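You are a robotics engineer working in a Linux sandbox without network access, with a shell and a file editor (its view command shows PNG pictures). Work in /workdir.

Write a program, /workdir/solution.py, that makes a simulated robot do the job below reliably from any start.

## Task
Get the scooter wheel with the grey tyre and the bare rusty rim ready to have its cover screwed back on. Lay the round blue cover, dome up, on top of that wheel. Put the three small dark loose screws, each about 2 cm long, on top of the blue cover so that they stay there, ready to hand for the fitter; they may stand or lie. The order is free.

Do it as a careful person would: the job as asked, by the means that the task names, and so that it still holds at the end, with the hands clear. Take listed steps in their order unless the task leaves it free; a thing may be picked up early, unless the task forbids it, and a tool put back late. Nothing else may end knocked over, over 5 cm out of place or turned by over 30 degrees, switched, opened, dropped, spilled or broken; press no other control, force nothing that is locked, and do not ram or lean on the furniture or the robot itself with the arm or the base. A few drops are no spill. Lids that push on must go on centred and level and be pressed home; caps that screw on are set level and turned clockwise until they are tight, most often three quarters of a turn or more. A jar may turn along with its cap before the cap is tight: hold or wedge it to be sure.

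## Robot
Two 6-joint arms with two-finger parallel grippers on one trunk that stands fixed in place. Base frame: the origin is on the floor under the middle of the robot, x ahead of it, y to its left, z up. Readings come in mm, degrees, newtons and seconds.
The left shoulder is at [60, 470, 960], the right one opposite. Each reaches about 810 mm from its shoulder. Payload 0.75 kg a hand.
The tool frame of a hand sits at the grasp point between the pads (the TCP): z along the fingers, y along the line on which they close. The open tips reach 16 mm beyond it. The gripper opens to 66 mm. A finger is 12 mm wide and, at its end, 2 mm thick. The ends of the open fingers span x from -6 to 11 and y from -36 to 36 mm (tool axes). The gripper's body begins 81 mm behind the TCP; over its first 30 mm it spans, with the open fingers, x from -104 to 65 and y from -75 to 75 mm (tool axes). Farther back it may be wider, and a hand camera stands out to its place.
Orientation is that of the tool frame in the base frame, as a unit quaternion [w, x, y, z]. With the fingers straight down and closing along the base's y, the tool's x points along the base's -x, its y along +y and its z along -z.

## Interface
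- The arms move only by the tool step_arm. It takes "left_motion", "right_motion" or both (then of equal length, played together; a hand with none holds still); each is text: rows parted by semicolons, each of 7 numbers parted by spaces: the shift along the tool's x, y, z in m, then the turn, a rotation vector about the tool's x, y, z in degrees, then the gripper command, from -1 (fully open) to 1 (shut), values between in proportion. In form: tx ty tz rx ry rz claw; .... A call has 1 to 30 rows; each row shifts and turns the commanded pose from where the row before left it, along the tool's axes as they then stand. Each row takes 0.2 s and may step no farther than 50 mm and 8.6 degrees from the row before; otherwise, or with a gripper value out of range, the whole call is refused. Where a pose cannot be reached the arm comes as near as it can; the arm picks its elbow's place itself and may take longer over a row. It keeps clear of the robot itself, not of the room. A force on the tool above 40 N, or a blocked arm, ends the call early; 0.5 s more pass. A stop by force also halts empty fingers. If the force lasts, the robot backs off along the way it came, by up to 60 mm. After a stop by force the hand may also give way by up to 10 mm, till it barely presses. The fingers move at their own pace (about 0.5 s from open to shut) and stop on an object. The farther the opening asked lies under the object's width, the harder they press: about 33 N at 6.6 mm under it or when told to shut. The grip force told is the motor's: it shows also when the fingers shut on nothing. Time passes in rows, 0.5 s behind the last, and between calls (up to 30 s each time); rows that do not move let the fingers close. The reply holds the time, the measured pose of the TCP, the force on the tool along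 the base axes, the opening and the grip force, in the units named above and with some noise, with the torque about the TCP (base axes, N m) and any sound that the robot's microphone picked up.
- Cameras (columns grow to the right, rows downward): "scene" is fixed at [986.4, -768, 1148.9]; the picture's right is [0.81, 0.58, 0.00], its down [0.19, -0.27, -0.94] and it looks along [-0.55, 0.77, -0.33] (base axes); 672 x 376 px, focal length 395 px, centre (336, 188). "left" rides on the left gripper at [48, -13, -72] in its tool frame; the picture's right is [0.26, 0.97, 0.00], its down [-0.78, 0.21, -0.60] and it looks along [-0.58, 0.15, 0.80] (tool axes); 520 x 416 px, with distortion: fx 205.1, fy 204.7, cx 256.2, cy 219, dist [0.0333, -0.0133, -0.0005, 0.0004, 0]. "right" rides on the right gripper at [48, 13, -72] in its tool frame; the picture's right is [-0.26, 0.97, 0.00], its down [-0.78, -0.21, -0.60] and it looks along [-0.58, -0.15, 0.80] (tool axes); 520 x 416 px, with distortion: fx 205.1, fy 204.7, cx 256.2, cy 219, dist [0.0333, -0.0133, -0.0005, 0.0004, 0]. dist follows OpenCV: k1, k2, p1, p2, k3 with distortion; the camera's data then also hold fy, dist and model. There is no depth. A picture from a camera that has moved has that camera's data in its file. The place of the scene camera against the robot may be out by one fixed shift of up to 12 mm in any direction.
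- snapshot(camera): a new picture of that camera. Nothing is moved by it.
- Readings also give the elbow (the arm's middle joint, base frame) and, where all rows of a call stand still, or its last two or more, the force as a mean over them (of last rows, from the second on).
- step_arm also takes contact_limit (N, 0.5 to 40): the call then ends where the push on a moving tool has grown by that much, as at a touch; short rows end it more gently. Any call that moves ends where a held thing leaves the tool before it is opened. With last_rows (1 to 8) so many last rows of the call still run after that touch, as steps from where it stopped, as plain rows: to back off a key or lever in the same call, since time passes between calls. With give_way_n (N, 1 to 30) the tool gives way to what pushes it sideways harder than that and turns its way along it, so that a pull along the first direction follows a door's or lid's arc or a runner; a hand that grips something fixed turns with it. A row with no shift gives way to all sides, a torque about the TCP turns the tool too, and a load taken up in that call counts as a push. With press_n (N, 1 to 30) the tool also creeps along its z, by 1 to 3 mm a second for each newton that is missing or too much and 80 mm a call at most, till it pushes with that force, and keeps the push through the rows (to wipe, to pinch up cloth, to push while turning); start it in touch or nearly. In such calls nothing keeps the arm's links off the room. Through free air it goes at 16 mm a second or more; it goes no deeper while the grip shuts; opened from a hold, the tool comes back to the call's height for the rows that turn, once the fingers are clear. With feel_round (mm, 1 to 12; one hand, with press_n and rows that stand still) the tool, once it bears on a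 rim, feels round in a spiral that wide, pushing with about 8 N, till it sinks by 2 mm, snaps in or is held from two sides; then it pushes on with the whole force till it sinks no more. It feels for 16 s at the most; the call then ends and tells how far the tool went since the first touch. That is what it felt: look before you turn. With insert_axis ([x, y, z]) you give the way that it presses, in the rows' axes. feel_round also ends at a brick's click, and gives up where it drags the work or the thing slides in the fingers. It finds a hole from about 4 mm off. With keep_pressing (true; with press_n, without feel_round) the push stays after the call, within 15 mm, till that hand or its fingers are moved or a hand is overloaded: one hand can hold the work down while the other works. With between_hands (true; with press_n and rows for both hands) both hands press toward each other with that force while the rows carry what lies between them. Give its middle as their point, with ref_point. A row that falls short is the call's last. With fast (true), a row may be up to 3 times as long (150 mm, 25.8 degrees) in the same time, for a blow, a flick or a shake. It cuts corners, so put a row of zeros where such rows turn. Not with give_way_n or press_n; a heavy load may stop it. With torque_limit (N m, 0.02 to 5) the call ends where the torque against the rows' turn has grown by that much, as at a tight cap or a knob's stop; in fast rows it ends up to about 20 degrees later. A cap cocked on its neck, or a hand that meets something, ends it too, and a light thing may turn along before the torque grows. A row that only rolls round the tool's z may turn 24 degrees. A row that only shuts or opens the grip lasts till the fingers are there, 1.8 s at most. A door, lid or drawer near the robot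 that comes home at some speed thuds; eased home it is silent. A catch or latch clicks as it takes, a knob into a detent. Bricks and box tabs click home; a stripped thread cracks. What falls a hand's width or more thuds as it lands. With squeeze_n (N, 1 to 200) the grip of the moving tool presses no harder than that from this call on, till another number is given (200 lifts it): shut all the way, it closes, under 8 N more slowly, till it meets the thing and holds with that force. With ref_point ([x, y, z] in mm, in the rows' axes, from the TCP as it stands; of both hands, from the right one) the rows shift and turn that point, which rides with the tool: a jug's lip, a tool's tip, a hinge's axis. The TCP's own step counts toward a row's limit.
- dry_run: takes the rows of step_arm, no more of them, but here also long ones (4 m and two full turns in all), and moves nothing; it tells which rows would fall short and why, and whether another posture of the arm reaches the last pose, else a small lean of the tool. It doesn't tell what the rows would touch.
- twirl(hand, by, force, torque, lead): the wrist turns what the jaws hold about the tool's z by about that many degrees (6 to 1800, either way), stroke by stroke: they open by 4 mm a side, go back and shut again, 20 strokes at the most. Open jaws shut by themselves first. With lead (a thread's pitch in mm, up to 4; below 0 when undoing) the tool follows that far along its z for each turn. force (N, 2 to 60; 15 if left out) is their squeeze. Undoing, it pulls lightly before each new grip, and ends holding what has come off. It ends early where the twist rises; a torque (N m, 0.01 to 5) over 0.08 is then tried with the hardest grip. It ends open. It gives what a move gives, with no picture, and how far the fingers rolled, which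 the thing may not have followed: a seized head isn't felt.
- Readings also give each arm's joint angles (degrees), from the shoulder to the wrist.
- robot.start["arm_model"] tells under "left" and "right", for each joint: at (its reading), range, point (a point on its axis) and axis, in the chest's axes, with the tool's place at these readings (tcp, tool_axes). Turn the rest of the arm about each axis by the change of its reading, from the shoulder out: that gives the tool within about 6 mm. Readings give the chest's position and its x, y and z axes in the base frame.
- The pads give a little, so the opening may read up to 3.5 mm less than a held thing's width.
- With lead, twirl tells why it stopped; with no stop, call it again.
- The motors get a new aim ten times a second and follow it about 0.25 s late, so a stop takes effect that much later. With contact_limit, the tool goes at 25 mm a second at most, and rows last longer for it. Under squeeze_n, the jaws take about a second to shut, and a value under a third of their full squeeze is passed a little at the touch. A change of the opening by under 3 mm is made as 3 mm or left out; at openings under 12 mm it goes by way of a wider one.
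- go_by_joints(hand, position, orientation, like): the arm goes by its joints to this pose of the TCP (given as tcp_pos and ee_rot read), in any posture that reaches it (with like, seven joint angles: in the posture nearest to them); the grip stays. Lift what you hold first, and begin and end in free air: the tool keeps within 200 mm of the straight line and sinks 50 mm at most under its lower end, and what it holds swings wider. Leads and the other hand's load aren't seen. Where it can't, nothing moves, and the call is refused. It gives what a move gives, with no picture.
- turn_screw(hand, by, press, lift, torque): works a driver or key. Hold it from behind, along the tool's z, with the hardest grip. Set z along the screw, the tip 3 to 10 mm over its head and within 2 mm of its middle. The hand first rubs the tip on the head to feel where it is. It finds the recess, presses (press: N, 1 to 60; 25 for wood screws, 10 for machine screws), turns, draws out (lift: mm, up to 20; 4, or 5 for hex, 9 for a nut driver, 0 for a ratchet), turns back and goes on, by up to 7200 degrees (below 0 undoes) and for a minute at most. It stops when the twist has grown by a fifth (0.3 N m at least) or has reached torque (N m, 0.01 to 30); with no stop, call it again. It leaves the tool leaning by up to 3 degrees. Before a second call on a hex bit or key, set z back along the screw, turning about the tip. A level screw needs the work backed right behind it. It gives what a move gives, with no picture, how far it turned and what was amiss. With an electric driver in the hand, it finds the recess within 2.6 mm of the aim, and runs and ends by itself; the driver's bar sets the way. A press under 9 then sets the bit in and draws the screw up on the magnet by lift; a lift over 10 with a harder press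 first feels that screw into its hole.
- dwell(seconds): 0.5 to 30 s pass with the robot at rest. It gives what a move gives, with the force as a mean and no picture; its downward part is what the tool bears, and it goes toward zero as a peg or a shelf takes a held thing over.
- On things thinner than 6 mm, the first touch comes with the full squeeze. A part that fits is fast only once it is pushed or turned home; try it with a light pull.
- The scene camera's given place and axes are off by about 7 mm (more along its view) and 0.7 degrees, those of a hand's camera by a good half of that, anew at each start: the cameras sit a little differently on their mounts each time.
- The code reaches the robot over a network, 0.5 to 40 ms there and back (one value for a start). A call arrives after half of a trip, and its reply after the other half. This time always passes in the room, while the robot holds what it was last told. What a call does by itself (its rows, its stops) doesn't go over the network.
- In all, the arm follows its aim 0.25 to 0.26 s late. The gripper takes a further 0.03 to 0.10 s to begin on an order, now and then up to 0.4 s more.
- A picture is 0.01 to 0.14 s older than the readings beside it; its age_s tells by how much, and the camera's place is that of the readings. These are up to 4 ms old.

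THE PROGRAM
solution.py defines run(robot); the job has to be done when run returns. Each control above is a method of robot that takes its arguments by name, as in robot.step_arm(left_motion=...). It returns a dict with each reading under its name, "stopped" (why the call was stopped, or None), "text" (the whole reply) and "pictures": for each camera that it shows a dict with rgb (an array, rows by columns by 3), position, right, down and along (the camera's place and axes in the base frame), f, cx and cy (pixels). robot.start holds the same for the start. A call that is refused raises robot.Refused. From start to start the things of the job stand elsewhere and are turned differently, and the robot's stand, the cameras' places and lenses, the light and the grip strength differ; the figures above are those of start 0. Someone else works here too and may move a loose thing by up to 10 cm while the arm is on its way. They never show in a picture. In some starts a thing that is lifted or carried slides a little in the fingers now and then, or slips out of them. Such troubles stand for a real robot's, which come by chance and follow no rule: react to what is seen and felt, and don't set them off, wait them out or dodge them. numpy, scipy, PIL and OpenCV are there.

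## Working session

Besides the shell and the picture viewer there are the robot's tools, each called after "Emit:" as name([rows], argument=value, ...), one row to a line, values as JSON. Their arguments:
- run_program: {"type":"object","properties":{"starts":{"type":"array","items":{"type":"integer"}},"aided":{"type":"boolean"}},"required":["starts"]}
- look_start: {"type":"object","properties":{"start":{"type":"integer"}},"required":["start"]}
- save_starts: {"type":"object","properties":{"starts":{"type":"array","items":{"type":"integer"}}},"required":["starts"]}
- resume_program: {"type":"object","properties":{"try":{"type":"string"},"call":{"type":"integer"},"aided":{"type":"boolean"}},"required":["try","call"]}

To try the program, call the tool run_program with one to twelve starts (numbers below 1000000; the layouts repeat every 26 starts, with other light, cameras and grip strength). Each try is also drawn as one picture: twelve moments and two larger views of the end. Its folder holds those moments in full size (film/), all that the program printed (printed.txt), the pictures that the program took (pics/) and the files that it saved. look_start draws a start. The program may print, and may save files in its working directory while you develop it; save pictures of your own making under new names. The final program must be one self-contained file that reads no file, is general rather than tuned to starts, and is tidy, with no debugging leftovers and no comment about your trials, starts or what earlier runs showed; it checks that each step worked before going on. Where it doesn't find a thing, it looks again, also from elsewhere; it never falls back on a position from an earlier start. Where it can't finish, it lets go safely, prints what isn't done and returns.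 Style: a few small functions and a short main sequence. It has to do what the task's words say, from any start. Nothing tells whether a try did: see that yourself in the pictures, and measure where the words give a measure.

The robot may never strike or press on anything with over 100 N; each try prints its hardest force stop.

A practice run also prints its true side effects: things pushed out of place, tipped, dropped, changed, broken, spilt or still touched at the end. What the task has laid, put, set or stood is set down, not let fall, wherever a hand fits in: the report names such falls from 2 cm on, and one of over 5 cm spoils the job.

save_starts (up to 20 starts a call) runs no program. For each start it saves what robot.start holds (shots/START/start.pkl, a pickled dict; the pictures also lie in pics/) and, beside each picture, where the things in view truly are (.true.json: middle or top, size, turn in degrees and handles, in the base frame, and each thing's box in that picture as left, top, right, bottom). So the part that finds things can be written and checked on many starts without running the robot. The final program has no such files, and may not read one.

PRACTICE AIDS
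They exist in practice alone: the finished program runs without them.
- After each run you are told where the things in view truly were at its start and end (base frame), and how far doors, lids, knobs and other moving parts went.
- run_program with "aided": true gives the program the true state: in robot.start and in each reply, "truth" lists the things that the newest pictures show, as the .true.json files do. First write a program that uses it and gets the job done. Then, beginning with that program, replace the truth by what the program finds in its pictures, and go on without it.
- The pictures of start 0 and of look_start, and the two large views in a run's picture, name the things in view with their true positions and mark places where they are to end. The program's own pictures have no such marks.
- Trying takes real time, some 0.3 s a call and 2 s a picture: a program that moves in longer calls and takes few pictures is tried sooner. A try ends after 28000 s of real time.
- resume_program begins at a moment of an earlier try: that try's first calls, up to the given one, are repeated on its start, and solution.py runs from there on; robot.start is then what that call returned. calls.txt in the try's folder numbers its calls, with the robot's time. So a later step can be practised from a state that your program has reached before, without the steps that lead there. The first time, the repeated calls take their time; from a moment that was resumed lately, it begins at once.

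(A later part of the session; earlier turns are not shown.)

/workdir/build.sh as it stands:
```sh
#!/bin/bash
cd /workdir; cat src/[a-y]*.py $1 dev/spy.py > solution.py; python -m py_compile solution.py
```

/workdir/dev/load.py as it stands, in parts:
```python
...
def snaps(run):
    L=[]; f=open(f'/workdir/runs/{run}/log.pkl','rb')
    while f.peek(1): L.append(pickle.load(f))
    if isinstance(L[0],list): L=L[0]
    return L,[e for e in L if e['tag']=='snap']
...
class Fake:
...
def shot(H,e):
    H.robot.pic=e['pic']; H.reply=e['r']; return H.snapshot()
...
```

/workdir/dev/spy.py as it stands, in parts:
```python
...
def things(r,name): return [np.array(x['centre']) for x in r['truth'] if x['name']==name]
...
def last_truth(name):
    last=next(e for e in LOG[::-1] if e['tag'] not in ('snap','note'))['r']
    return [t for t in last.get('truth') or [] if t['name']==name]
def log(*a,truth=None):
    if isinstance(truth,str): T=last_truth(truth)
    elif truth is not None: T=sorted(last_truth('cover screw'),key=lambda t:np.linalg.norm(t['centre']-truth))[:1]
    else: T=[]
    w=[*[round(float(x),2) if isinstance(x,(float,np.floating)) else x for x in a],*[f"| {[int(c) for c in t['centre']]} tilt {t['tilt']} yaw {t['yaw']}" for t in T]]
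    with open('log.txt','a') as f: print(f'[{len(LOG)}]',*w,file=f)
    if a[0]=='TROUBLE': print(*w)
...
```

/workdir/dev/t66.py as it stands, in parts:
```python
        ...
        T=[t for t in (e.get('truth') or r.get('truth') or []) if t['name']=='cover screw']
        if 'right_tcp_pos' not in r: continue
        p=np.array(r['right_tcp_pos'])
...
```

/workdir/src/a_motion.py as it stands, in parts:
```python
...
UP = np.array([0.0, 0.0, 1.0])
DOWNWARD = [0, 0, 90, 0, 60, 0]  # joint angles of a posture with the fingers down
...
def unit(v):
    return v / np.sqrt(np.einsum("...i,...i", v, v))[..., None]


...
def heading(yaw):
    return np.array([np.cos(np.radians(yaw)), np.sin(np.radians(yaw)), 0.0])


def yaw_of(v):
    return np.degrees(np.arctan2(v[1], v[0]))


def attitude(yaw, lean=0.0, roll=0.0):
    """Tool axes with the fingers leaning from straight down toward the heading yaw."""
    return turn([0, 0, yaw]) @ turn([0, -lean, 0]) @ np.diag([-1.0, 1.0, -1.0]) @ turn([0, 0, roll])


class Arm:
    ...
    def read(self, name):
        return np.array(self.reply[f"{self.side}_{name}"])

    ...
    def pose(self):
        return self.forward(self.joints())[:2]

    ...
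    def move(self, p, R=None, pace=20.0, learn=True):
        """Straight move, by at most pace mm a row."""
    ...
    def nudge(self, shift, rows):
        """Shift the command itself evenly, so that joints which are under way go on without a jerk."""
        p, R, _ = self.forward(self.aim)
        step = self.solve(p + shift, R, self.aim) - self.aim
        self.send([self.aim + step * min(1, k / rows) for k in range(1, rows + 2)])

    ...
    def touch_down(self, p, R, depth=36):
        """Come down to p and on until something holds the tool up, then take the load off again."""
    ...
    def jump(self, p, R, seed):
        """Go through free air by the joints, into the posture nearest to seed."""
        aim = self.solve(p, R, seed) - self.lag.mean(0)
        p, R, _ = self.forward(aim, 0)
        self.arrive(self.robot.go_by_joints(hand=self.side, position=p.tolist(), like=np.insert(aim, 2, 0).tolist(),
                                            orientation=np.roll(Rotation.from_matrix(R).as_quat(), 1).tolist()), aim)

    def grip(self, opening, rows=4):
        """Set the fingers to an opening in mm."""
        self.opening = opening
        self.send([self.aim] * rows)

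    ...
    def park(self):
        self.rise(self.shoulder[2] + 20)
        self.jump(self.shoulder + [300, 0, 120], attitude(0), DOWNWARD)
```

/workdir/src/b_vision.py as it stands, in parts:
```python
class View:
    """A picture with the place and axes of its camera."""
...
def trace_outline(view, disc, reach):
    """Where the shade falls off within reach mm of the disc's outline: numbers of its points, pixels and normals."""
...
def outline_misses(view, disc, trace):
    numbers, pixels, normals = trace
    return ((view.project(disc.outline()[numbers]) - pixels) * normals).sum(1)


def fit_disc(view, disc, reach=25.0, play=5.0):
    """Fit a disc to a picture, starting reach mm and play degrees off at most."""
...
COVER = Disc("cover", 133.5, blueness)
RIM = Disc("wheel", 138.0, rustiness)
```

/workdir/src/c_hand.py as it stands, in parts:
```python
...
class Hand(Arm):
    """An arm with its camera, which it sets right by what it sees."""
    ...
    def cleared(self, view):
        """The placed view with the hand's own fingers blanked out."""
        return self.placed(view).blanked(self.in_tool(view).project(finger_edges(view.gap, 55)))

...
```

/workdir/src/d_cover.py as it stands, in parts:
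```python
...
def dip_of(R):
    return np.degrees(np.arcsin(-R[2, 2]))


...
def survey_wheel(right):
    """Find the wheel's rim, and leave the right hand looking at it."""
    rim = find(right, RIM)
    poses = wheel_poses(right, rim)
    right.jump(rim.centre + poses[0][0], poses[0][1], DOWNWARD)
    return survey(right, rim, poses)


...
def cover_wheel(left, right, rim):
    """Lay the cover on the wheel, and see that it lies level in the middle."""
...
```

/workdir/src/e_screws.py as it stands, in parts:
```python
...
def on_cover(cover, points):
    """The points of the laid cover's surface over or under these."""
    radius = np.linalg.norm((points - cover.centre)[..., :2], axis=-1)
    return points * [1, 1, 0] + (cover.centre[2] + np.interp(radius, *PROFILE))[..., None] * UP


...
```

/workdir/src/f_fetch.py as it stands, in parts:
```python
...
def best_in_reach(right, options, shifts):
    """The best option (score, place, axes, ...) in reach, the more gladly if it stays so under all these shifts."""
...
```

View /workdir/runs/036_start201/film.png

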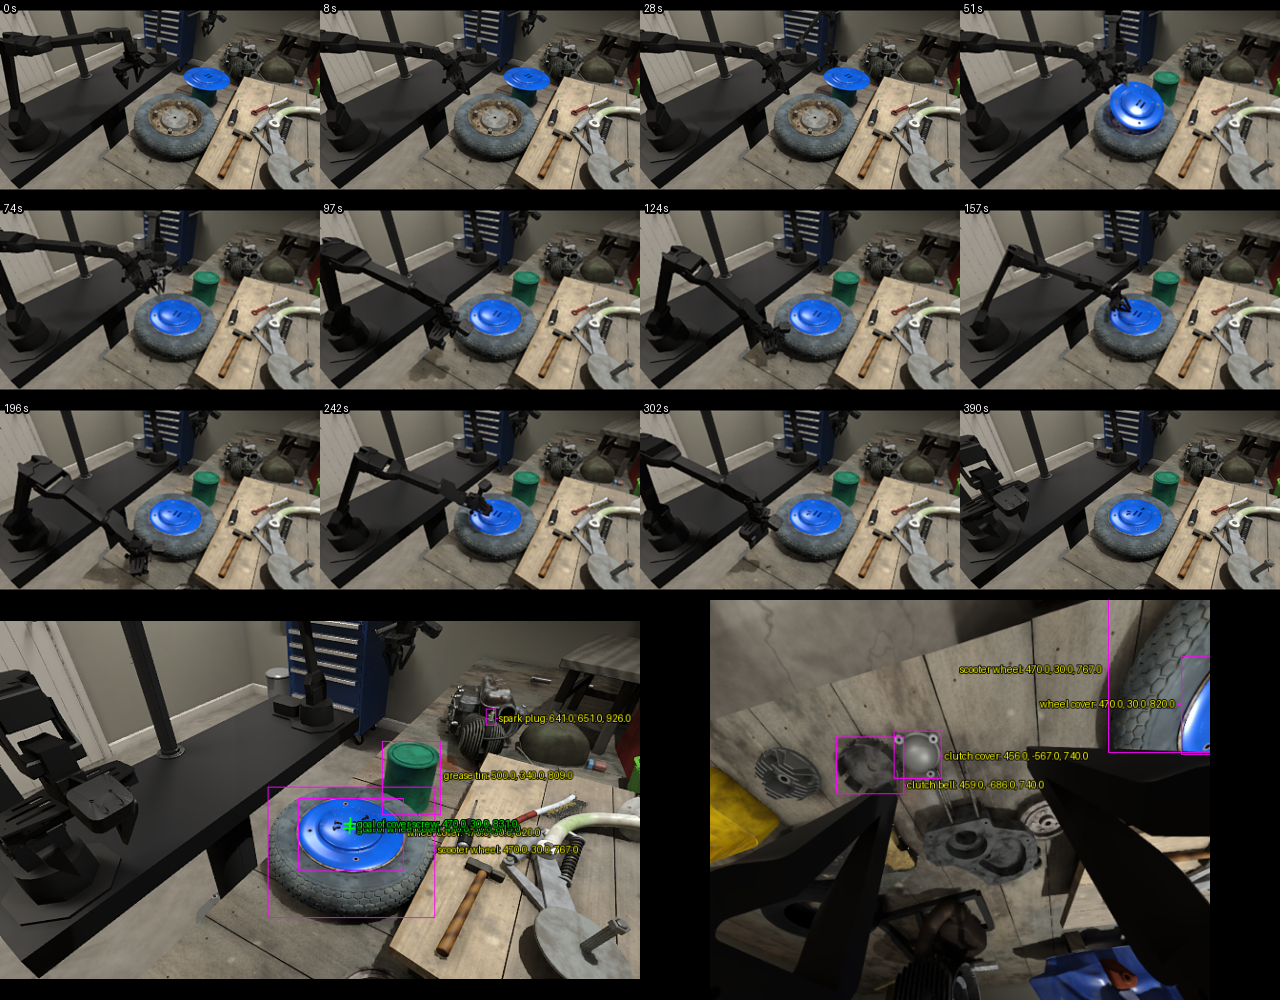

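```bash
cd /workdir; cat > dev/x_press.py <<'EOF'


def experiment(robot):
    left, right = Hand(robot, "left"), Hand(robot, "right")
    rim = survey_wheel(right); W = things(robot.start, "scooter wheel")[0]
    cover = cover_wheel(left, right, rim)
    def off(): return (np.array(last_truth("wheel cover")[0]["centre"]) - W - [0, 0, 50]).astype(int)
    R = attitude(yaw_of(cover.centre - right.shoulder), 20); top = cover.centre + 18 * UP - 16 * R[:, 2]
    right.jump(top + 70 * UP, R, DOWNWARD); right.grip(0); right.move(top + 24 * UP, R, pace=6)
    story = [f"off {off()} seen {(cover.centre - rim.centre).round(1)} free {right.read('contact_force')[2]:.0f}"]
    right.touch_down(top + 11 * UP, R); story.append(f"touch {(right.pose()[0] - top).round(1)} {off()}")
    for k in range(20):
        try: right.nudge(-3 * UP, 3)
        except Trouble as t: story.append("STOP"); break
        story.append(f"{right.read('contact_force')[2]:.0f}")
        if "snap" in right.reply["text"]: story.append("SNAP"); break
        if right.read('contact_force')[2] > 34: break
    story.append(f"{(right.pose()[0] - top).round(1)}")
    right.move(top + 40 * UP, R, pace=6, learn=False); story.append(str(off())); right.park()
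    log("TROUBLE", " ".join(story))
EOF
./build.sh dev/x_press.py
```

```text
(no output)
```

Emit:
run_program(starts=[200,202,203,204,207,208], aided=true)

```text
start 200: the program ran to its end; ended at 127 s after 88 calls; force stops 0; side effects: none; picture: runs/037_start200/film.png
truly, at the start (base frame, mm): wheel cover middle [600.0, 240.0, 901.0], turned -90.0 degrees; scooter wheel middle [570.0, -70.0, 767.0], turned -90.0 degrees; cover screw middle [565.0, -330.0, 730.0], turned 38.0 degrees; cover screw middle [433.0, -308.0, 730.0], turned 94.0 degrees; cover screw middle [634.0, -354.0, 730.0], turned -106.0 degrees; old engine middle [786.0, 744.0, 852.0], turned -90.0 degrees; spark plug middle [741.0, 551.0, 926.0], turned -90.0 degrees
truly, at the end (base frame, mm): wheel cover middle [567.0, -67.0, 817.0], turned -71.0 degrees; scooter wheel middle [570.0, -70.0, 767.0], turned -90.0 degrees; cover screw middle [565.0, -330.0, 730.0], turned 38.0 degrees; cover screw middle [433.0, -308.0, 730.0], turned 94.0 degrees; cover screw middle [634.0, -354.0, 730.0], turned -106.0 degrees; spark plug middle [741.0, 551.0, 926.0], turned -90.0 degrees; grease tin middle [600.0, 240.0, 809.0], turned -90.0 degrees; clutch cover middle [556.0, -667.0, 740.0], turned -90.0 degrees
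TROUBLE off [-3  2  0] seen [1.8 2.7 0. ] free 6 touch [ 0.8 -1.1 -1.8] [-3  2  0] 6 8 13 8 12 16 16 18 19 20 22 23 24 25 26 27 27 33 36 [ 9.4  3.4 -6.2] [-3  3  0]

start 202: the program ran to its end; ended at 133 s after 93 calls; force stops 0; side effects: none; picture: runs/037_start202/film.png
truly, at the start (base frame, mm): wheel cover middle [550.0, 290.0, 901.0], turned -90.0 degrees; scooter wheel middle [520.0, -20.0, 767.0], turned -90.0 degrees; cover screw middle [507.0, -259.0, 730.0], turned -145.0 degrees; cover screw middle [464.0, -262.0, 730.0], turned -2.0 degrees; cover screw middle [601.0, -334.0, 730.0], turned -113.0 degrees; spark plug middle [691.0, 601.0, 926.0], turned -90.0 degrees; old engine middle [736.0, 794.0, 852.0], turned -90.0 degrees
truly, at the end (base frame, mm): wheel cover middle [517.0, -16.0, 817.0], turned -72.0 degrees; scooter wheel middle [520.0, -20.0, 767.0], turned -90.0 degrees; cover screw middle [507.0, -259.0, 730.0], turned -145.0 degrees; cover screw middle [464.0, -262.0, 730.0], turned -2.0 degrees; cover screw middle [601.0, -334.0, 730.0], turned -113.0 degrees; grease tin middle [550.0, 290.0, 809.0], turned -90.0 degrees; spark plug middle [691.0, 601.0, 926.0], turned -90.0 degrees; clutch cover middle [506.0, -617.0, 740.0], turned -90.0 degrees
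TROUBLE off [-1  4  0] seen [2.1 4.6 0. ] free 2 touch [ 1.6  2.3 -1. ] [-1  4  0] 11 12 12 10 13 15 18 18 18 20 20 23 28 29 30 33 35 [ 7.1  7.1 -5.4] [-3  4  0]

start 203: the program crashed; ended at 79 s after 57 calls; force stops 0; side effects: none; picture: runs/037_start203/film.png
truly, at the start (base frame, mm): wheel cover middle [600.0, 340.0, 901.0], turned -90.0 degrees; scooter wheel middle [570.0, 30.0, 767.0], turned -90.0 degrees; cover screw middle [563.0, -231.0, 730.0], turned -37.0 degrees; cover screw middle [511.0, -227.0, 730.0], turned -37.0 degrees; cover screw middle [651.0, -282.0, 730.0], turned -7.0 degrees; old engine middle [786.0, 844.0, 852.0], turned -90.0 degrees; spark plug middle [741.0, 651.0, 926.0], turned -90.0 degrees
truly, at the end (base frame, mm): wheel cover middle [568.0, 32.0, 817.0], turned -64.0 degrees; scooter wheel middle [570.0, 30.0, 767.0], turned -90.0 degrees; cover screw middle [563.0, -231.0, 730.0], turned -37.0 degrees; cover screw middle [511.0, -227.0, 730.0], turned -37.0 degrees; cover screw middle [651.0, -282.0, 730.0], turned -7.0 degrees; grease tin middle [600.0, 340.0, 809.0], turned -90.0 degrees; screwdriver middle [824.0, 165.0, 865.0], turned 6.0 degrees
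Traceback (most recent call last):
  File "solution.py", line 1030, in run
    (globals().get('experiment') or _run)(Spy(robot))
    ~~~~~~~~~~~~~~~~~~~~~~~~~~~~~~~~~~~~~^^^^^^^^^^^^
  File "solution.py", line 994, in experiment
    right.jump(top + 70 * UP, R, DOWNWARD); right.grip(0); right.move(top + 24 * UP, R, pace=6)
    ~~~~~~~~~~^^^^^^^^^^^^^^^^^^^^^^^^^^^^
  File "solution.py", line 205, in jump
    aim = self.solve(p, R, seed) - self.lag.mean(0)
          ~~~~~~~~~~^^^^^^^^^^^^
  File "solution.py", line 105, in solve
    check(reached, f"the {self.side} hand cannot reach {p.round()}")
    ~~~~~^^^^^^^^^^^^^^^^^^^^^^^^^^^^^^^^^^^^^^^^^^^^^^^^^^^^^^^^^^^
  File "solution.py", line 31, in check
    raise Trouble(trouble)
<run_path>.Trouble: the right hand cannot reach [575.  38. 912.]

start 204: the program ran to its end; ended at 126 s after 88 calls; force stops 0; side effects: none; picture: runs/037_start204/film.png
truly, at the start (base frame, mm): wheel cover middle [600.0, 240.0, 901.0], turned -90.0 degrees; scooter wheel middle [570.0, -70.0, 767.0], turned -90.0 degrees; cover screw middle [522.0, -318.0, 730.0], turned -171.0 degrees; cover screw middle [435.0, -333.0, 730.0], turned 64.0 degrees; cover screw middle [577.0, -388.0, 730.0], turned -79.0 degrees; old engine middle [786.0, 744.0, 852.0], turned -90.0 degrees; spark plug middle [741.0, 551.0, 926.0], turned -90.0 degrees
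truly, at the end (base frame, mm): wheel cover middle [568.0, -67.0, 817.0], turned -70.0 degrees; scooter wheel middle [570.0, -70.0, 767.0], turned -90.0 degrees; cover screw middle [522.0, -318.0, 730.0], turned -171.0 degrees; cover screw middle [435.0, -333.0, 730.0], turned 64.0 degrees; cover screw middle [577.0, -388.0, 730.0], turned -79.0 degrees; spark plug middle [741.0, 551.0, 926.0], turned -90.0 degrees; grease tin middle [600.0, 240.0, 809.0], turned -90.0 degrees; clutch cover middle [556.0, -667.0, 740.0], turned -90.0 degrees
TROUBLE off [-3  1  0] seen [1.4 1.8 0. ] free 1 touch [ 2.5  0.3 -0.3] [-3  1  0] 4 8 6 14 15 16 16 18 18 21 21 22 22 24 27 30 35 [11.3  4.8 -4. ] [-2  3  0]

start 207: the program crashed; ended at 81 s after 59 calls; force stops 0; side effects: none; picture: runs/037_start207/film.png
truly, at the start (base frame, mm): wheel cover middle [600.0, 290.0, 901.0], turned -90.0 degrees; scooter wheel middle [570.0, -20.0, 767.0], turned -90.0 degrees; cover screw middle [526.0, -267.0, 730.0], turned -53.0 degrees; cover screw middle [480.0, -270.0, 730.0], turned -90.0 degrees; cover screw middle [562.0, -393.0, 730.0], turned 8.0 degrees; old engine middle [786.0, 794.0, 852.0], turned -90.0 degrees; spark plug middle [741.0, 601.0, 926.0], turned -90.0 degrees
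truly, at the end (base frame, mm): wheel cover middle [572.0, -15.0, 817.0], turned -71.0 degrees; scooter wheel middle [570.0, -20.0, 767.0], turned -90.0 degrees; cover screw middle [526.0, -267.0, 730.0], turned -53.0 degrees; cover screw middle [480.0, -270.0, 730.0], turned -90.0 degrees; cover screw middle [562.0, -393.0, 730.0], turned 8.0 degrees; grease tin middle [600.0, 290.0, 809.0], turned -90.0 degrees; spark plug middle [741.0, 601.0, 926.0], turned -90.0 degrees; screwdriver middle [824.0, 115.0, 865.0], turned 6.0 degrees
Traceback (most recent call last):
  File "solution.py", line 1030, in run
    (globals().get('experiment') or _run)(Spy(robot))
    ~~~~~~~~~~~~~~~~~~~~~~~~~~~~~~~~~~~~~^^^^^^^^^^^^
  File "solution.py", line 994, in experiment
    right.jump(top + 70 * UP, R, DOWNWARD); right.grip(0); right.move(top + 24 * UP, R, pace=6)
    ~~~~~~~~~~^^^^^^^^^^^^^^^^^^^^^^^^^^^^
  File "solution.py", line 205, in jump
    aim = self.solve(p, R, seed) - self.lag.mean(0)
          ~~~~~~~~~~^^^^^^^^^^^^
  File "solution.py", line 105, in solve
    check(reached, f"the {self.side} hand cannot reach {p.round()}")
    ~~~~~^^^^^^^^^^^^^^^^^^^^^^^^^^^^^^^^^^^^^^^^^^^^^^^^^^^^^^^^^^^
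  File "solution.py", line 31, in check
    raise Trouble(trouble)
<run_path>.Trouble: the right hand cannot reach [553.  -7. 916.]

start 208: the program ran to its end; ended at 126 s after 87 calls; force stops 0; side effects: none; picture: runs/037_start208/film.png
truly, at the start (base frame, mm): wheel cover middle [600.0, 240.0, 901.0], turned -90.0 degrees; scooter wheel middle [570.0, -70.0, 767.0], turned -90.0 degrees; cover screw middle [518.0, -319.0, 730.0], turned 62.0 degrees; cover screw middle [485.0, -344.0, 730.0], turned 30.0 degrees; cover screw middle [678.0, -394.0, 730.0], turned -140.0 degrees; old engine middle [786.0, 744.0, 852.0], turned -90.0 degrees; spark plug middle [741.0, 551.0, 926.0], turned -90.0 degrees
truly, at the end (base frame, mm): wheel cover middle [570.0, -64.0, 817.0], turned -73.0 degrees; scooter wheel middle [570.0, -70.0, 767.0], turned -90.0 degrees; cover screw middle [518.0, -319.0, 730.0], turned 62.0 degrees; cover screw middle [485.0, -344.0, 730.0], turned 30.0 degrees; cover screw middle [678.0, -394.0, 730.0], turned -140.0 degrees; spark plug middle [741.0, 551.0, 926.0], turned -90.0 degrees; grease tin middle [600.0, 240.0, 809.0], turned -90.0 degrees; clutch cover middle [556.0, -667.0, 740.0], turned -90.0 degrees
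TROUBLE off [-1  3  0] seen [2.3 3.4 0. ] free 4 touch [ 1.3  0.4 -2. ] [0 3 0] 12 13 13 13 14 16 18 18 19 21 24 24 27 28 32 33 34 34 [ 9.1  5.9 -6.4] [0 6 0]
```

```bash
cd /workdir; cat > dev/t68.py <<'EOF'
exec(open('/workdir/dev/load.py').read())
import os,re
rows=[]
for d in sorted(glob.glob('/workdir/runs/0[23]*')):
    run=os.path.basename(d)
    try: txt=open(d+'/log.txt').read(); L,S=snaps(run); W=things(L[0]['r'],'scooter wheel')[0]
    except Exception: continue
    m=re.findall(r'\[(\d+)\] laid \[(.*?)\] .*\| \[(.*?)\]',txt); h=re.findall(r'held \[(.*?)\] .*\| \[(.*?)\]',txt)
    if not m: continue
    seen=np.array(m[-1][1].split(),float); true=np.array(m[-1][2].split(','),float)-W
    a=heading(yaw_of(W-[60,470,0])+18); b=np.cross(UP,a); hs=np.array(h[-1][0].split(),float)
    rows.append([*seen,*true[:2],true@a,true@b,hs@a,hs@b,*W[:2]])
X=np.array(rows); np.set_printoptions(precision=2); print(len(X)); print('seen',X[:,:3].mean(0),X[:,:3].std(0)); print('true',X[:,3:5].mean(0),X[:,3:5].std(0)); print('true along,left',X[:,5:7].mean(0),X[:,5:7].std(0))
print('seen-true',(X[:,:2]-X[:,3:5]).mean(0),(X[:,:2]-X[:,3:5]).std(0)); print('held resid',X[:,7:9].mean(0),X[:,7:9].std(0)); print(np.corrcoef(X[:,5:9].T))
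print(np.percentile(np.linalg.norm(X[:,3:5]-X[:,3:5].mean(0),axis=1),[25,50,75,90,100]))
for w in sorted(set(map(tuple,X[:,9:]))):
    k=(X[:,9:]==w).all(1); print(w,k.sum(),X[k,3:5].mean(0),(X[k,:2]-X[k,3:5]).mean(0))
EOF
python dev/t68.py; ls runs/037_start200/pics | tail -4
```

```text
054_right.json
054_right.png
069_right.json
069_right.pngTraceback (most recent call last):
  File "/workdir/dev/t68.py", line 11, in <module>
    a=heading(yaw_of(W-[60,470,0])+18); b=np.cross(UP,a); hs=np.array(h[-1][0].split(),float)
                                                                      ~^^^^
IndexError: list index out of range
```

```bash
cd /workdir; sed -i 's/if not m: continue/if not m or not h: continue/' dev/t68.py; python dev/t68.py; python - <<'EOF'
import cv2,numpy as np
a=cv2.imread('/workdir/runs/037_start200/pics/069_right.png'); b=cv2.imread('/workdir/runs/037_start200/pics/054_right.png')
import glob; f=sorted(glob.glob('/workdir/runs/037_start200/pics/*right.png')); print(f)
c=cv2.imread(f[2]); cv2.imwrite('/workdir/dev/z.png',np.hstack([cv2.resize(x[0:300,90:430],None,fx=2,fy=2,interpolation=cv2.INTER_CUBIC) for x in (c,a)]))
EOF
```

```text
75
seen [ 1.92  3.5  -3.85] [ 0.55  0.99  0.6 ]
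true [-1.8   2.67] [ 1.19  1.33]
true along,left [-2.84  1.52] [ 0.94  1.51]
seen-true [ 3.72  0.83] [ 0.95  0.65]
held resid [-0.02 -0.28] [ 0.8   0.72]
[[ 1.    0.21  0.25  0.  ]
 [ 0.21  1.    0.26  0.17]
 [ 0.25  0.26  1.    0.1 ]
 [ 0.    0.17  0.1   1.  ]]
[ 0.87  1.37  1.74  2.78  6.71]
(np.float64(470.0), np.float64(-70.0)) 8 [-1.88  2.88] [ 3.91  1.  ]
(np.float64(470.0), np.float64(-20.0)) 2 [-2.5  2.5] [ 3.9  0.6]
(np.float64(470.0), np.float64(30.0)) 2 [-2.5  0.5] [ 4.    1.75]
(np.float64(520.0), np.float64(-70.0)) 4 [-1.25  2.75] [ 2.98  0.62]
(np.float64(520.0), np.float64(-20.0)) 15 [-1.87  3.07] [ 3.52  0.46]
(np.float64(520.0), np.float64(30.0)) 6 [-2.67  2.  ] [ 3.97  0.95]
(np.float64(550.0), np.float64(28.0)) 2 [-3.   2.5] [ 4.65  1.05]
(np.float64(570.0), np.float64(-70.0)) 13 [-1.69  2.62] [ 4.09  0.75]
(np.float64(570.0), np.float64(-20.0)) 8 [-0.25  4.12] [ 2.72  0.62]
(np.float64(570.0), np.float64(30.0)) 15 [-2.07  2.  ] [ 3.92  1.2 ]
['/workdir/runs/037_start200/pics/000_right.png', '/workdir/runs/037_start200/pics/004_right.png', '/workdir/runs/037_start200/pics/006_right.png', '/workdir/runs/037_start200/pics/009_right.png', '/workdir/runs/037_start200/pics/039_right.png', '/workdir/runs/037_start200/pics/045_right.png', '/workdir/runs/037_start200/pics/048_right.png', '/workdir/runs/037_start200/pics/054_right.png', '/workdir/runs/037_start200/pics/069_right.png']
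```

View /workdir/dev/z.png

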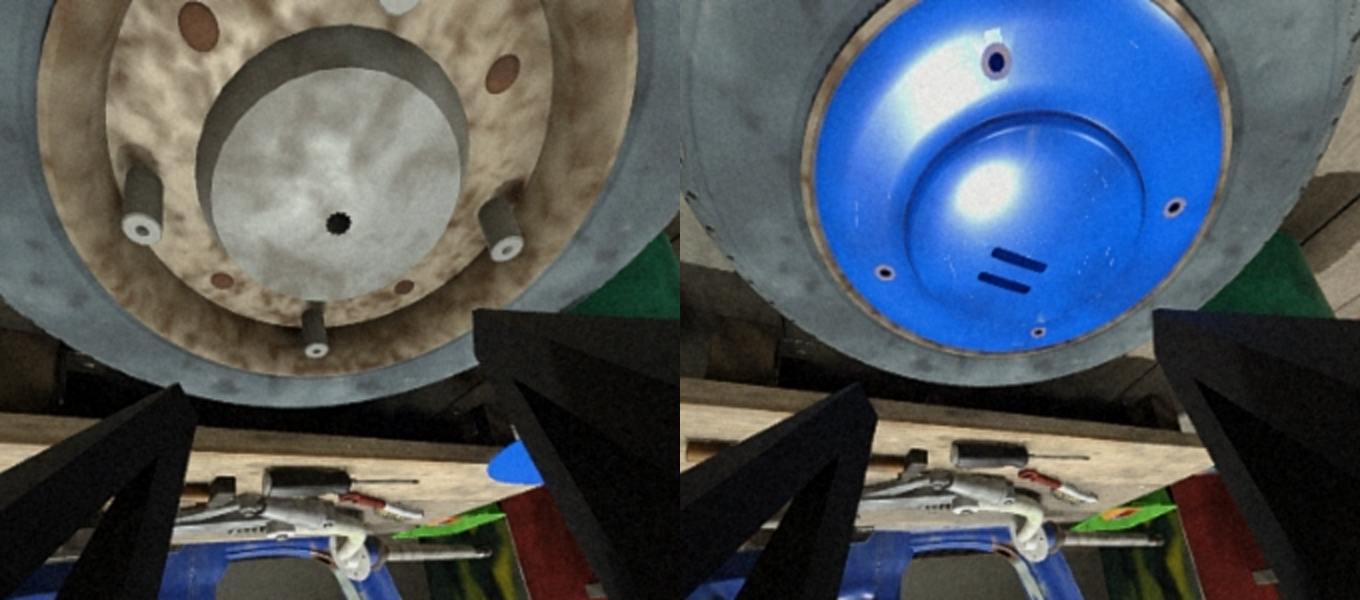

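```bash
cd /workdir; cat > dev/t69.py <<'EOF'
exec(open('/workdir/dev/load.py').read())
import os,re
def level_fit(view,disc):
    x=np.zeros(3)
    def sh(x): return replace(disc,centre=disc.centre+[x[0],x[1],0],radius=disc.radius+x[2])
    for reach in (3,2):
        tr=trace_outline(view,sh(x),reach); x=least_squares(lambda x:outline_misses(view,sh(x),tr),x,loss='cauchy',f_scale=0.5).x
    return sh(x),np.sum(np.abs(outline_misses(view,sh(x),tr))<0.7)
rows=[]
for d in sorted(glob.glob('/workdir/runs/02[1456]*')+glob.glob('/workdir/runs/03[456]*')):
    run=os.path.basename(d)
    try: L,S=snaps(run); W=things(L[0]['r'],'scooter wheel')[0]; txt=open(d+'/log.txt').read()
    except Exception: continue
    notes=[e for e in L if e['tag']=='note' and e['what']=='sweep']
    H=Hand(Fake(L),'right'); H.lens,H.offset=notes[0]['lens'],notes[0]['offset']; rim=replace(RIM,centre=notes[0]['a'][0],normal=UP)
    i0=int(re.findall(r'\[(\d+)\] laid',txt)[-1])-1; out=[]
    idx=[i for i,e in enumerate(L) if i>=i0 and e['tag']=='snap' and e['hand']=='right']
    for k,i in enumerate(idx[:3]+idx[-2:]):
        e=L[i]; C=[t['centre'] for t in e['truth'] or [] if t['name']=='wheel cover']
        v=H.cleared(shot(H,e)); c=fit_disc(v,replace(COVER,centre=rim.centre,normal=UP))
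        if c.support<0.4 or not C or (k in(1,2) and e['r']['right_tcp_pos'][2]<925): continue
        c0=v.origin+(c.centre-v.origin)*(rim.centre[2]-v.origin[2])/(c.centre[2]-v.origin[2])
        a,na=level_fit(v,replace(COVER,centre=c0,normal=UP,radius=COVER.radius*(rim.centre[2]-v.origin[2])/(c.centre[2]-v.origin[2])))
        b=fit_disc(v,replace(rim,centre=a.centre),8); b0=v.origin+(b.centre-v.origin)*(rim.centre[2]-v.origin[2])/(b.centre[2]-v.origin[2])
        b2,nb=level_fit(v,replace(rim,centre=b0))
        rows.append([min(k,3) if k<4 else 4,*(np.array(C[0])-W-[0,0,50]),*(a.centre-b2.centre)[:2],*(c0-rim.centre)[:2],a.radius,b2.radius,na,nb,*(c0-b0)[:2]])
X=np.array(rows); pickle.dump(X,open('dev/x69.pkl','wb')); np.set_printoptions(precision=2)
for k in range(5):
    Y=X[(X[:,0]==k)&(X[:,3]==0)]
    if len(Y): print(k,len(Y),'level',(Y[:,4:6]-Y[:,1:3]).mean(0),(Y[:,4:6]-Y[:,1:3]).std(0),'vs survey',(Y[:,6:8]-Y[:,1:3]).mean(0),(Y[:,6:8]-Y[:,1:3]).std(0),'free',(Y[:,12:14]-Y[:,1:3]).mean(0),(Y[:,12:14]-Y[:,1:3]).std(0),Y[:,8:12].mean(0))
print(X[X[:,3]>0])
EOF
time python dev/t69.py
```

```text
0 52 level [-0.71 -2.71] [ 0.63  0.66] vs survey [ 1.14 -1.37] [ 0.86  0.81] free [-0.85 -2.98] [ 0.94  0.82] [ 131.64  139.57  102.58   71.52]
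1 48 level [-1.3  -1.97] [ 0.6   0.71] vs survey [-0.36 -1.74] [ 1.63  1.17] free [-0.56 -2.11] [ 1.02  0.81] [ 130.34  138.21   85.     64.02]
2 48 level [-0.26 -2.73] [ 0.64  0.64] vs survey [ 0.74 -2.05] [ 1.02  1.37] free [-0.3  -2.76] [ 0.81  0.74] [ 130.85  138.54   88.25   56.85]
3 44 level [-1.04 -1.96] [ 0.56  0.79] vs survey [-0.59 -2.02] [ 1.58  1.15] free [-0.74 -2.25] [ 1.07  0.9 ] [ 130.07  137.88   80.75   58.23]
4 44 level [-0.2  -2.59] [ 0.73  0.64] vs survey [ 0.43 -2.5 ] [ 1.04  1.32] free [-0.41 -2.95] [ 0.84  0.81] [ 130.55  138.1    85.66   52.34]
[[  3.     0.     0.     3.    -0.07   0.34  -0.23   1.   132.51 137.67  82.    34.    -0.62  -0.36]
 [  4.     0.     0.     3.     0.31   0.56   1.98  -0.37 133.45 138.03  87.    39.    -0.51  -0.73]
 [  3.     0.     0.     3.     0.08   0.24   0.59   0.45 132.98 137.96  88.    37.    -0.2   -0.17]
 [  4.     0.     0.     3.    -0.06   0.14   1.86   1.21 133.96 138.79  88.    41.    -0.06  -0.33]
 [  3.     3.    21.     2.     3.76  20.85   1.34  18.79 133.07 137.76  84.    32.     1.98  20.5 ]
 [  4.     3.    21.     2.     3.72  20.92   1.72  19.48 133.14 137.73  87.    33.     1.36  20.9 ]
 [  3.     0.     0.     3.    -0.14   0.02   0.23   1.16 133.46 138.4   83.    40.     0.18  -0.06]
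 [  4.     0.     0.     3.     0.08   0.45   1.75   0.1  133.7  138.16  84.    43.     0.09  -0.18]]
real	0m26.043s
user	0m25.010s
sys	0m0.991s
```

```bash
cd /workdir; cat > dev/t70.py <<'EOF'
exec(open('/workdir/dev/load.py').read())
import os,re
data=[]
for d in sorted(glob.glob('/workdir/runs/02[1456]*')+glob.glob('/workdir/runs/03[456]*')):
    run=os.path.basename(d)
    try: L,S=snaps(run); W=things(L[0]['r'],'scooter wheel')[0]; txt=open(d+'/log.txt').read()
    except Exception: continue
    notes=[e for e in L if e['tag']=='note' and e['what']=='sweep']
    H=Hand(Fake(L),'right'); H.lens,H.offset=notes[0]['lens'],notes[0]['offset']; rim=notes[0]['a'][0]
    i0=int(re.findall(r'\[(\d+)\] laid',txt)[-1])-1
    idx=[i for i,e in enumerate(L) if i>=i0 and e['tag']=='snap' and e['hand']=='right']
    for k,i in enumerate(idx[:3]+idx[-2:]):
        e=L[i]; C=[t['centre'] for t in e['truth'] or [] if t['name']=='wheel cover']
        if not C or (k and e['r']['right_tcp_pos'][2]<925): continue
        v=H.cleared(shot(H,e)); data.append((run,k,np.array(C[0])-W-[0,0,50],rim,{**v.__dict__,'rgb':v.rgb.astype(np.float16)}))
pickle.dump(data,open('dev/x70.pkl','wb'))
EOF
python dev/t70.py; cat > dev/t71.py <<'EOF'
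exec(open('/workdir/dev/load.py').read())
data=pickle.load(open('dev/x70.pkl','rb')); rows=[]
def level_fit(view,disc,reaches=(3,2)):
    x=np.zeros(3)
    def sh(x): return replace(disc,centre=disc.centre+x)
    for reach in reaches:
        tr=trace_outline(view,sh(x),reach); x=least_squares(lambda x:outline_misses(view,sh(x),tr),x,loss='cauchy',f_scale=0.5).x
    return sh(x)
def on_plane(v,p,z): return v.origin+(p-v.origin)*(z-v.origin[2])/(p[2]-v.origin[2])
for run,k,T,rc,vd in data:
    v=View.__new__(View); v.__dict__.update(vd); v.rgb=v.rgb.astype(np.float32)
    c=fit_disc(v,replace(COVER,centre=rc,normal=UP)); 
    if c.support<0.4: continue
    a=level_fit(v,replace(c,normal=UP)); b=level_fit(v,replace(RIM,centre=on_plane(v,a.centre,a.centre[2]+3),normal=UP),(6,3,2))
    u=(rc-v.origin)/(v.origin-rc)[2]
    rows.append([k,*T,*(a.centre-b.centre),*(a.centre-rc),*u[:2]])
X=np.array(rows); np.set_printoptions(precision=2)
for name,c in (('same picture',4),('survey',7)):
  for ks in ([0],[1,3],[2,4]):
    Y=X[np.isin(X[:,0],ks)&(X[:,3]==0)]; D=Y[:,c:c+3]; u=Y[:,10:12]
    print(name,ks,'raw',(D-Y[:,1:4]).mean(0),(D-Y[:,1:4]).std(0),'u',u.mean(0),end=' ')
    for h in (0,-3):
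        E=D[:,:2]+u*(D[:,2:]-h); print('h',h,(E-Y[:,1:3]).mean(0),(E-Y[:,1:3]).std(0),end=' ')
    A=np.c_[Y[:,1:3],np.ones(len(Y))]; print('\n   reg',np.linalg.lstsq(A,E,rcond=None)[0].T.ravel())
print(X[X[:,3]>0])
EOF
python dev/t71.py
```

```text
same picture [0] raw [ 3.53  0.99 -6.11] [ 0.71  0.73  0.72] u [ 0.69  0.6 ] h 0 [-0.7  -2.67] [ 0.62  0.66] h -3 [ 1.38 -0.86] [ 0.63  0.67] 
   reg [ 0.7   0.09  0.6   0.17  0.58  0.5 ]
same picture [1, 3] raw [ 3.05 -0.51 -4.44] [ 0.67  0.62  0.46] u [ 0.96  0.33] h 0 [-1.22 -1.98] [ 0.61  0.6 ] h -3 [ 1.67 -0.98] [ 0.65  0.6 ] 
   reg [ 0.69  0.09  0.86  0.15  0.54  0.56]
same picture [2, 4] raw [ 1.87  0.93 -4.12] [ 0.74  0.72  0.52] u [ 0.52  0.87] h 0 [-0.25 -2.65] [ 0.67  0.64] h -3 [ 1.3  -0.04] [ 0.64  0.68] 
   reg [ 0.57  0.05  0.41  0.13  0.65  1.12]
survey [0] raw [ 3.5   0.97 -3.4 ] [ 0.75  0.78  0.57] u [ 0.69  0.6 ] h 0 [ 1.15 -1.07] [ 0.67  0.72] h -3 [ 3.23  0.73] [ 0.63  0.73] 
   reg [ 0.64 -0.06  2.69  0.13  0.49  2.26]
survey [1, 3] raw [ 3.46 -0.03 -4.37] [ 1.21  1.02  0.69] u [ 0.96  0.33] h 0 [-0.75 -1.47] [ 1.56  1.  ] h -3 [ 2.14 -0.47] [ 1.55  1.03] 
   reg [ 0.5  -0.08  1.45  0.23  0.46  1.42]
survey [2, 4] raw [ 2.65  1.22 -3.69] [ 1.01  1.14  0.66] u [ 0.52  0.87] h 0 [ 0.75 -2.  ] [ 0.95  1.4 ] h -3 [ 2.3   0.61] [ 0.94  1.39] 
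   reg [ 0.62 -0.12  1.96  0.03  0.54  1.89]
[[  3.     0.     0.     3.     0.79   0.59  -0.85   0.55   1.62  -1.25   1.01   0.29]
 [  4.     0.     0.     3.     0.33   0.65  -0.16   2.17  -0.31  -0.07   0.58   0.87]
 [  3.     0.     0.     3.     0.66   0.46  -0.6    1.03   0.73  -0.64   0.98   0.37]
 [  4.     0.     0.     3.     0.17   0.48  -0.3    1.48   0.66   0.57   0.5    0.91]
 [  3.     3.    21.     2.     1.01  21.05   3.78   1.65  19.98  -0.81   0.24   0.36]
 [  4.     3.    21.     2.   -31.24  18.18  46.64   1.99  20.64  -0.67   0.26   0.35]
 [  3.     0.     0.     3.     0.35   0.26  -0.54   0.04   1.24  -0.05   0.92   0.44]
 [  4.     0.     0.     3.     0.05   0.39   0.06   1.81  -0.06   0.26   0.42   0.93]]
```

```bash
cd /workdir; cat > dev/x_press.py <<'EOF'


def experiment(robot):
    left, right = Hand(robot, "left"), Hand(robot, "right")
    rim = survey_wheel(right); W = things(robot.start, "scooter wheel")[0]
    cover = cover_wheel(left, right, rim)
    def off(): return (np.array(last_truth("wheel cover")[0]["centre"]) - W - [0, 0, 50]).astype(int)
    yaw = yaw_of(cover.centre - right.shoulder); spot = on_cover(cover, cover.centre - 15 * heading(yaw))
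    top, R = best_in_reach(right, [(-lean, spot - 16 * attitude(yaw, lean)[:, 2], attitude(yaw, lean)) for lean in range(20, 49, 4)], (60 * UP, 20 * heading(yaw)))
    right.jump(top + 60 * UP, R, DOWNWARD); right.grip(0); right.move(top + 24 * UP, R, pace=6)
    story = [f"off {off()} lean {90 - dip_of(R):.0f} free {right.read('contact_force').round()}"]
    right.touch_down(top + 11 * UP, R); p0 = right.pose()[0]
    for k in range(int(os.environ.get("N", 6))):
        right.nudge(-3 * UP, 3)
        if "snap" in right.reply["text"]: story.append(f"SNAP at {3 * k + 3}"); break
    else:
        story.append(f"pressed {right.read('contact_force').round()} {(right.pose()[0] - p0).round(1)} {off()}")
        way = -unit(off() * [1., 1, 0]); p0 = right.pose()[0]
        for k in range(16):
            right.nudge(2 * way, 2); story.append(f"| {(right.pose()[0] - p0) @ way:.1f} F{-right.read('contact_force') @ way:.0f}/{right.read('contact_force')[2]:.0f} {off()[:2]}")
            if "snap" in right.reply["text"]: story.append("SNAP"); break
    right.move(top + 40 * UP, R, pace=6, learn=False); story.append(str(off())); right.park()
    log("TROUBLE", " ".join(story))
import os
EOF
./build.sh dev/x_press.py
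```

```text
(no output)
```

Emit:
run_program(starts=[200,202,203,207,208], aided=true)

```text
start 200: the program ran to its end; ended at 126 s after 90 calls; force stops 0; side effects: none; picture: runs/038_start200/film.png
truly, at the start (base frame, mm): wheel cover middle [600.0, 240.0, 901.0], turned -90.0 degrees; scooter wheel middle [570.0, -70.0, 767.0], turned -90.0 degrees; cover screw middle [565.0, -330.0, 730.0], turned 38.0 degrees; cover screw middle [433.0, -308.0, 730.0], turned 94.0 degrees; cover screw middle [634.0, -354.0, 730.0], turned -106.0 degrees; old engine middle [786.0, 744.0, 852.0], turned -90.0 degrees; spark plug middle [741.0, 551.0, 926.0], turned -90.0 degrees
truly, at the end (base frame, mm): wheel cover middle [570.0, -66.0, 817.0], turned -71.0 degrees; scooter wheel middle [570.0, -70.0, 767.0], turned -90.0 degrees; cover screw middle [565.0, -330.0, 730.0], turned 38.0 degrees; cover screw middle [433.0, -308.0, 730.0], turned 94.0 degrees; cover screw middle [634.0, -354.0, 730.0], turned -106.0 degrees; spark plug middle [741.0, 551.0, 926.0], turned -90.0 degrees; grease tin middle [600.0, 240.0, 809.0], turned -90.0 degrees; clutch cover middle [556.0, -667.0, 740.0], turned -90.0 degrees
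TROUBLE off [-2  2  0] lean 20 free [4. 4. 6.] pressed [ 9.  7. 20.] [ 2.5  1.7 -0.1] [0 4 0] | 0.1 F6/16 [1 4] | 0.1 F14/17 [1 4] | 0.2 F15/16 [1 4] | 0.4 F18/16 [1 4] | 1.6 F19/14 [1 4] | 2.8 F19/14 [1 4] | 3.5 F19/15 [1 4] | 5.7 F15/12 [0 4] | 7.4 F13/12 [0 4] | 8.2 F19/15 [0 4] | 9.1 F19/14 [0 4] | 10.8 F18/14 [0 4] | 12.5 F19/15 [0 4] | 14.7 F19/15 [0 4] | 16.0 F18/15 [0 4] | 18.5 F18/15 [0 4] [0 4 0]

start 202: the program ran to its end; ended at 129 s after 91 calls; force stops 0; side effects: none; picture: runs/038_start202/film.png
truly, at the start (base frame, mm): wheel cover middle [550.0, 290.0, 901.0], turned -90.0 degrees; scooter wheel middle [520.0, -20.0, 767.0], turned -90.0 degrees; cover screw middle [507.0, -259.0, 730.0], turned -145.0 degrees; cover screw middle [464.0, -262.0, 730.0], turned -2.0 degrees; cover screw middle [601.0, -334.0, 730.0], turned -113.0 degrees; spark plug middle [691.0, 601.0, 926.0], turned -90.0 degrees; old engine middle [736.0, 794.0, 852.0], turned -90.0 degrees
truly, at the end (base frame, mm): wheel cover middle [521.0, -15.0, 817.0], turned -72.0 degrees; scooter wheel middle [520.0, -20.0, 767.0], turned -90.0 degrees; cover screw middle [507.0, -259.0, 730.0], turned -145.0 degrees; cover screw middle [464.0, -262.0, 730.0], turned -2.0 degrees; cover screw middle [601.0, -334.0, 730.0], turned -113.0 degrees; grease tin middle [550.0, 290.0, 809.0], turned -90.0 degrees; spark plug middle [691.0, 601.0, 926.0], turned -90.0 degrees; clutch cover middle [506.0, -617.0, 740.0], turned -90.0 degrees
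TROUBLE off [-1  3  0] lean 20 free [1. 2. 6.] pressed [ 1.  1. 17.] [ 2.   2.2 -0. ] [2 6 0] | 0.1 F12/16 [2 6] | 0.2 F14/16 [2 6] | 0.4 F20/14 [2 6] | 1.6 F21/13 [2 6] | 3.6 F21/14 [2 6] | 4.7 F22/14 [2 5] | 6.8 F19/13 [2 5] | 8.7 F20/14 [2 5] | 10.1 F20/13 [2 5] | 11.8 F20/13 [2 5] | 13.8 F20/13 [2 5] | 15.0 F20/13 [2 5] | 17.0 F20/13 [2 5] | 18.7 F20/14 [2 5] | 21.0 F20/14 [2 5] | 22.4 F20/13 [2 5] [1 5 0]

start 203: the program ran to its end; ended at 126 s after 92 calls; force stops 0; side effects: none; picture: runs/038_start203/film.png
truly, at the start (base frame, mm): wheel cover middle [600.0, 340.0, 901.0], turned -90.0 degrees; scooter wheel middle [570.0, 30.0, 767.0], turned -90.0 degrees; cover screw middle [563.0, -231.0, 730.0], turned -37.0 degrees; cover screw middle [511.0, -227.0, 730.0], turned -37.0 degrees; cover screw middle [651.0, -282.0, 730.0], turned -7.0 degrees; old engine middle [786.0, 844.0, 852.0], turned -90.0 degrees; spark plug middle [741.0, 651.0, 926.0], turned -90.0 degrees
truly, at the end (base frame, mm): wheel cover middle [568.0, 33.0, 817.0], turned -64.0 degrees; scooter wheel middle [570.0, 30.0, 767.0], turned -90.0 degrees; cover screw middle [563.0, -231.0, 730.0], turned -37.0 degrees; cover screw middle [511.0, -227.0, 730.0], turned -37.0 degrees; cover screw middle [651.0, -282.0, 730.0], turned -7.0 degrees; grease tin middle [600.0, 340.0, 809.0], turned -90.0 degrees; clutch cover middle [556.0, -567.0, 740.0], turned -90.0 degrees
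TROUBLE off [-2  3  0] lean 44 free [3. 4. 7.] pressed [-14. -16.  14.] [ 3.2  3.4 -0.1] [-2  3  0] | -0.0 F-2/14 [-2  3] | -0.1 F4/14 [-2  3] | -0.1 F3/14 [-2  3] | -0.1 F6/13 [-2  3] | -0.0 F6/13 [-2  3] | -0.0 F8/12 [-2  3] | 0.1 F9/11 [-2  3] | 0.1 F8/11 [-2  3] | 0.7 F11/11 [-2  3] | 0.7 F10/11 [-2  3] | 1.0 F12/11 [-2  3] | 1.7 F12/10 [-2  3] | 3.2 F11/12 [-2  3] | 3.6 F11/12 [-2  3] | 4.5 F11/12 [-2  3] | 6.4 F12/11 [-2  3] [-2  3  0]

start 207: the program crashed; ended at 16 s after 17 calls; force stops 0; side effects: none; picture: runs/038_start207/film.png
truly, at the start (base frame, mm): wheel cover middle [600.0, 290.0, 901.0], turned -90.0 degrees; scooter wheel middle [570.0, -20.0, 767.0], turned -90.0 degrees; cover screw middle [526.0, -267.0, 730.0], turned -53.0 degrees; cover screw middle [480.0, -270.0, 730.0], turned -90.0 degrees; cover screw middle [562.0, -393.0, 730.0], turned 8.0 degrees; old engine middle [786.0, 794.0, 852.0], turned -90.0 degrees; spark plug middle [741.0, 601.0, 926.0], turned -90.0 degrees
truly, at the end (base frame, mm): wheel cover middle [600.0, 290.0, 901.0], turned -90.0 degrees; scooter wheel middle [570.0, -20.0, 767.0], turned -90.0 degrees; cover screw middle [526.0, -267.0, 730.0], turned -53.0 degrees; cover screw middle [480.0, -270.0, 730.0], turned -90.0 degrees; cover screw middle [562.0, -393.0, 730.0], turned 8.0 degrees; grease tin middle [600.0, 290.0, 809.0], turned -90.0 degrees; spark plug middle [741.0, 601.0, 926.0], turned -90.0 degrees; screwdriver middle [824.0, 115.0, 865.0], turned 6.0 degrees; hammer middle [886.0, -127.0, 861.0], turned -93.0 degrees
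Traceback (most recent call last):
  File "solution.py", line 1034, in run
    (globals().get('experiment') or _run)(Spy(robot))
    ~~~~~~~~~~~~~~~~~~~~~~~~~~~~~~~~~~~~~^^^^^^^^^^^^
  File "solution.py", line 991, in experiment
    cover = cover_wheel(left, right, rim)
  File "solution.py", line 595, in cover_wheel
    take_cover(left, rim)
    ~~~~~~~~~~^^^^^^^^^^^
  File "solution.py", line 541, in take_cover
    left.jump(cover.centre - 190 * ahead + 140 * UP, level(-47), SIDEWAYS)
    ~~~~~~~~~^^^^^^^^^^^^^^^^^^^^^^^^^^^^^^^^^^^^^^^^^^^^^^^^^^^^^^^^^^^^^
  File "solution.py", line 207, in jump
    self.arrive(self.robot.go_by_joints(hand=self.side, position=p.tolist(), like=np.insert(aim, 2, 0).tolist(),
                ~~~~~~~~~~~~~~~~~~~~~~~^^^^^^^^^^^^^^^^^^^^^^^^^^^^^^^^^^^^^^^^^^^^^^^^^^^^^^^^^^^^^^^^^^^^^^^^^
  File "solution.py", line 1022, in call
    r=getattr(s._r,name)(**kw)
Refused: it found no way there; nothing moved

start 208: the program ran to its end; ended at 132 s after 94 calls; force stops 0; side effects: none; picture: runs/038_start208/film.png
truly, at the start (base frame, mm): wheel cover middle [600.0, 240.0, 901.0], turned -90.0 degrees; scooter wheel middle [570.0, -70.0, 767.0], turned -90.0 degrees; cover screw middle [518.0, -319.0, 730.0], turned 62.0 degrees; cover screw middle [485.0, -344.0, 730.0], turned 30.0 degrees; cover screw middle [678.0, -394.0, 730.0], turned -140.0 degrees; old engine middle [786.0, 744.0, 852.0], turned -90.0 degrees; spark plug middle [741.0, 551.0, 926.0], turned -90.0 degrees
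truly, at the end (base frame, mm): wheel cover middle [572.0, -65.0, 817.0], turned -73.0 degrees; scooter wheel middle [570.0, -70.0, 767.0], turned -90.0 degrees; cover screw middle [518.0, -319.0, 730.0], turned 62.0 degrees; cover screw middle [485.0, -344.0, 730.0], turned 30.0 degrees; cover screw middle [678.0, -394.0, 730.0], turned -140.0 degrees; spark plug middle [741.0, 551.0, 926.0], turned -90.0 degrees; grease tin middle [600.0, 240.0, 809.0], turned -90.0 degrees; clutch cover middle [556.0, -667.0, 740.0], turned -90.0 degrees
TROUBLE off [1 4 0] lean 20 free [3. 3. 6.] pressed [ 9.  7. 18.] [ 1.9  1.5 -0.2] [3 6 0] | 0.1 F16/17 [3 6] | 0.2 F16/18 [3 6] | 0.3 F21/15 [3 6] | 2.1 F25/14 [3 6] | 3.0 F25/14 [3 6] | 4.4 F23/14 [3 6] | 5.7 F24/14 [3 6] | 7.5 F23/14 [3 6] | 9.4 F24/13 [3 6] | 11.3 F23/14 [3 6] | 12.8 F24/14 [3 6] | 14.6 F22/14 [3 6] | 17.0 F24/14 [3 6] | 18.9 F23/14 [2 6] | 20.5 F23/13 [2 5] | 22.0 F23/14 [2 5] [2 5 0]
```

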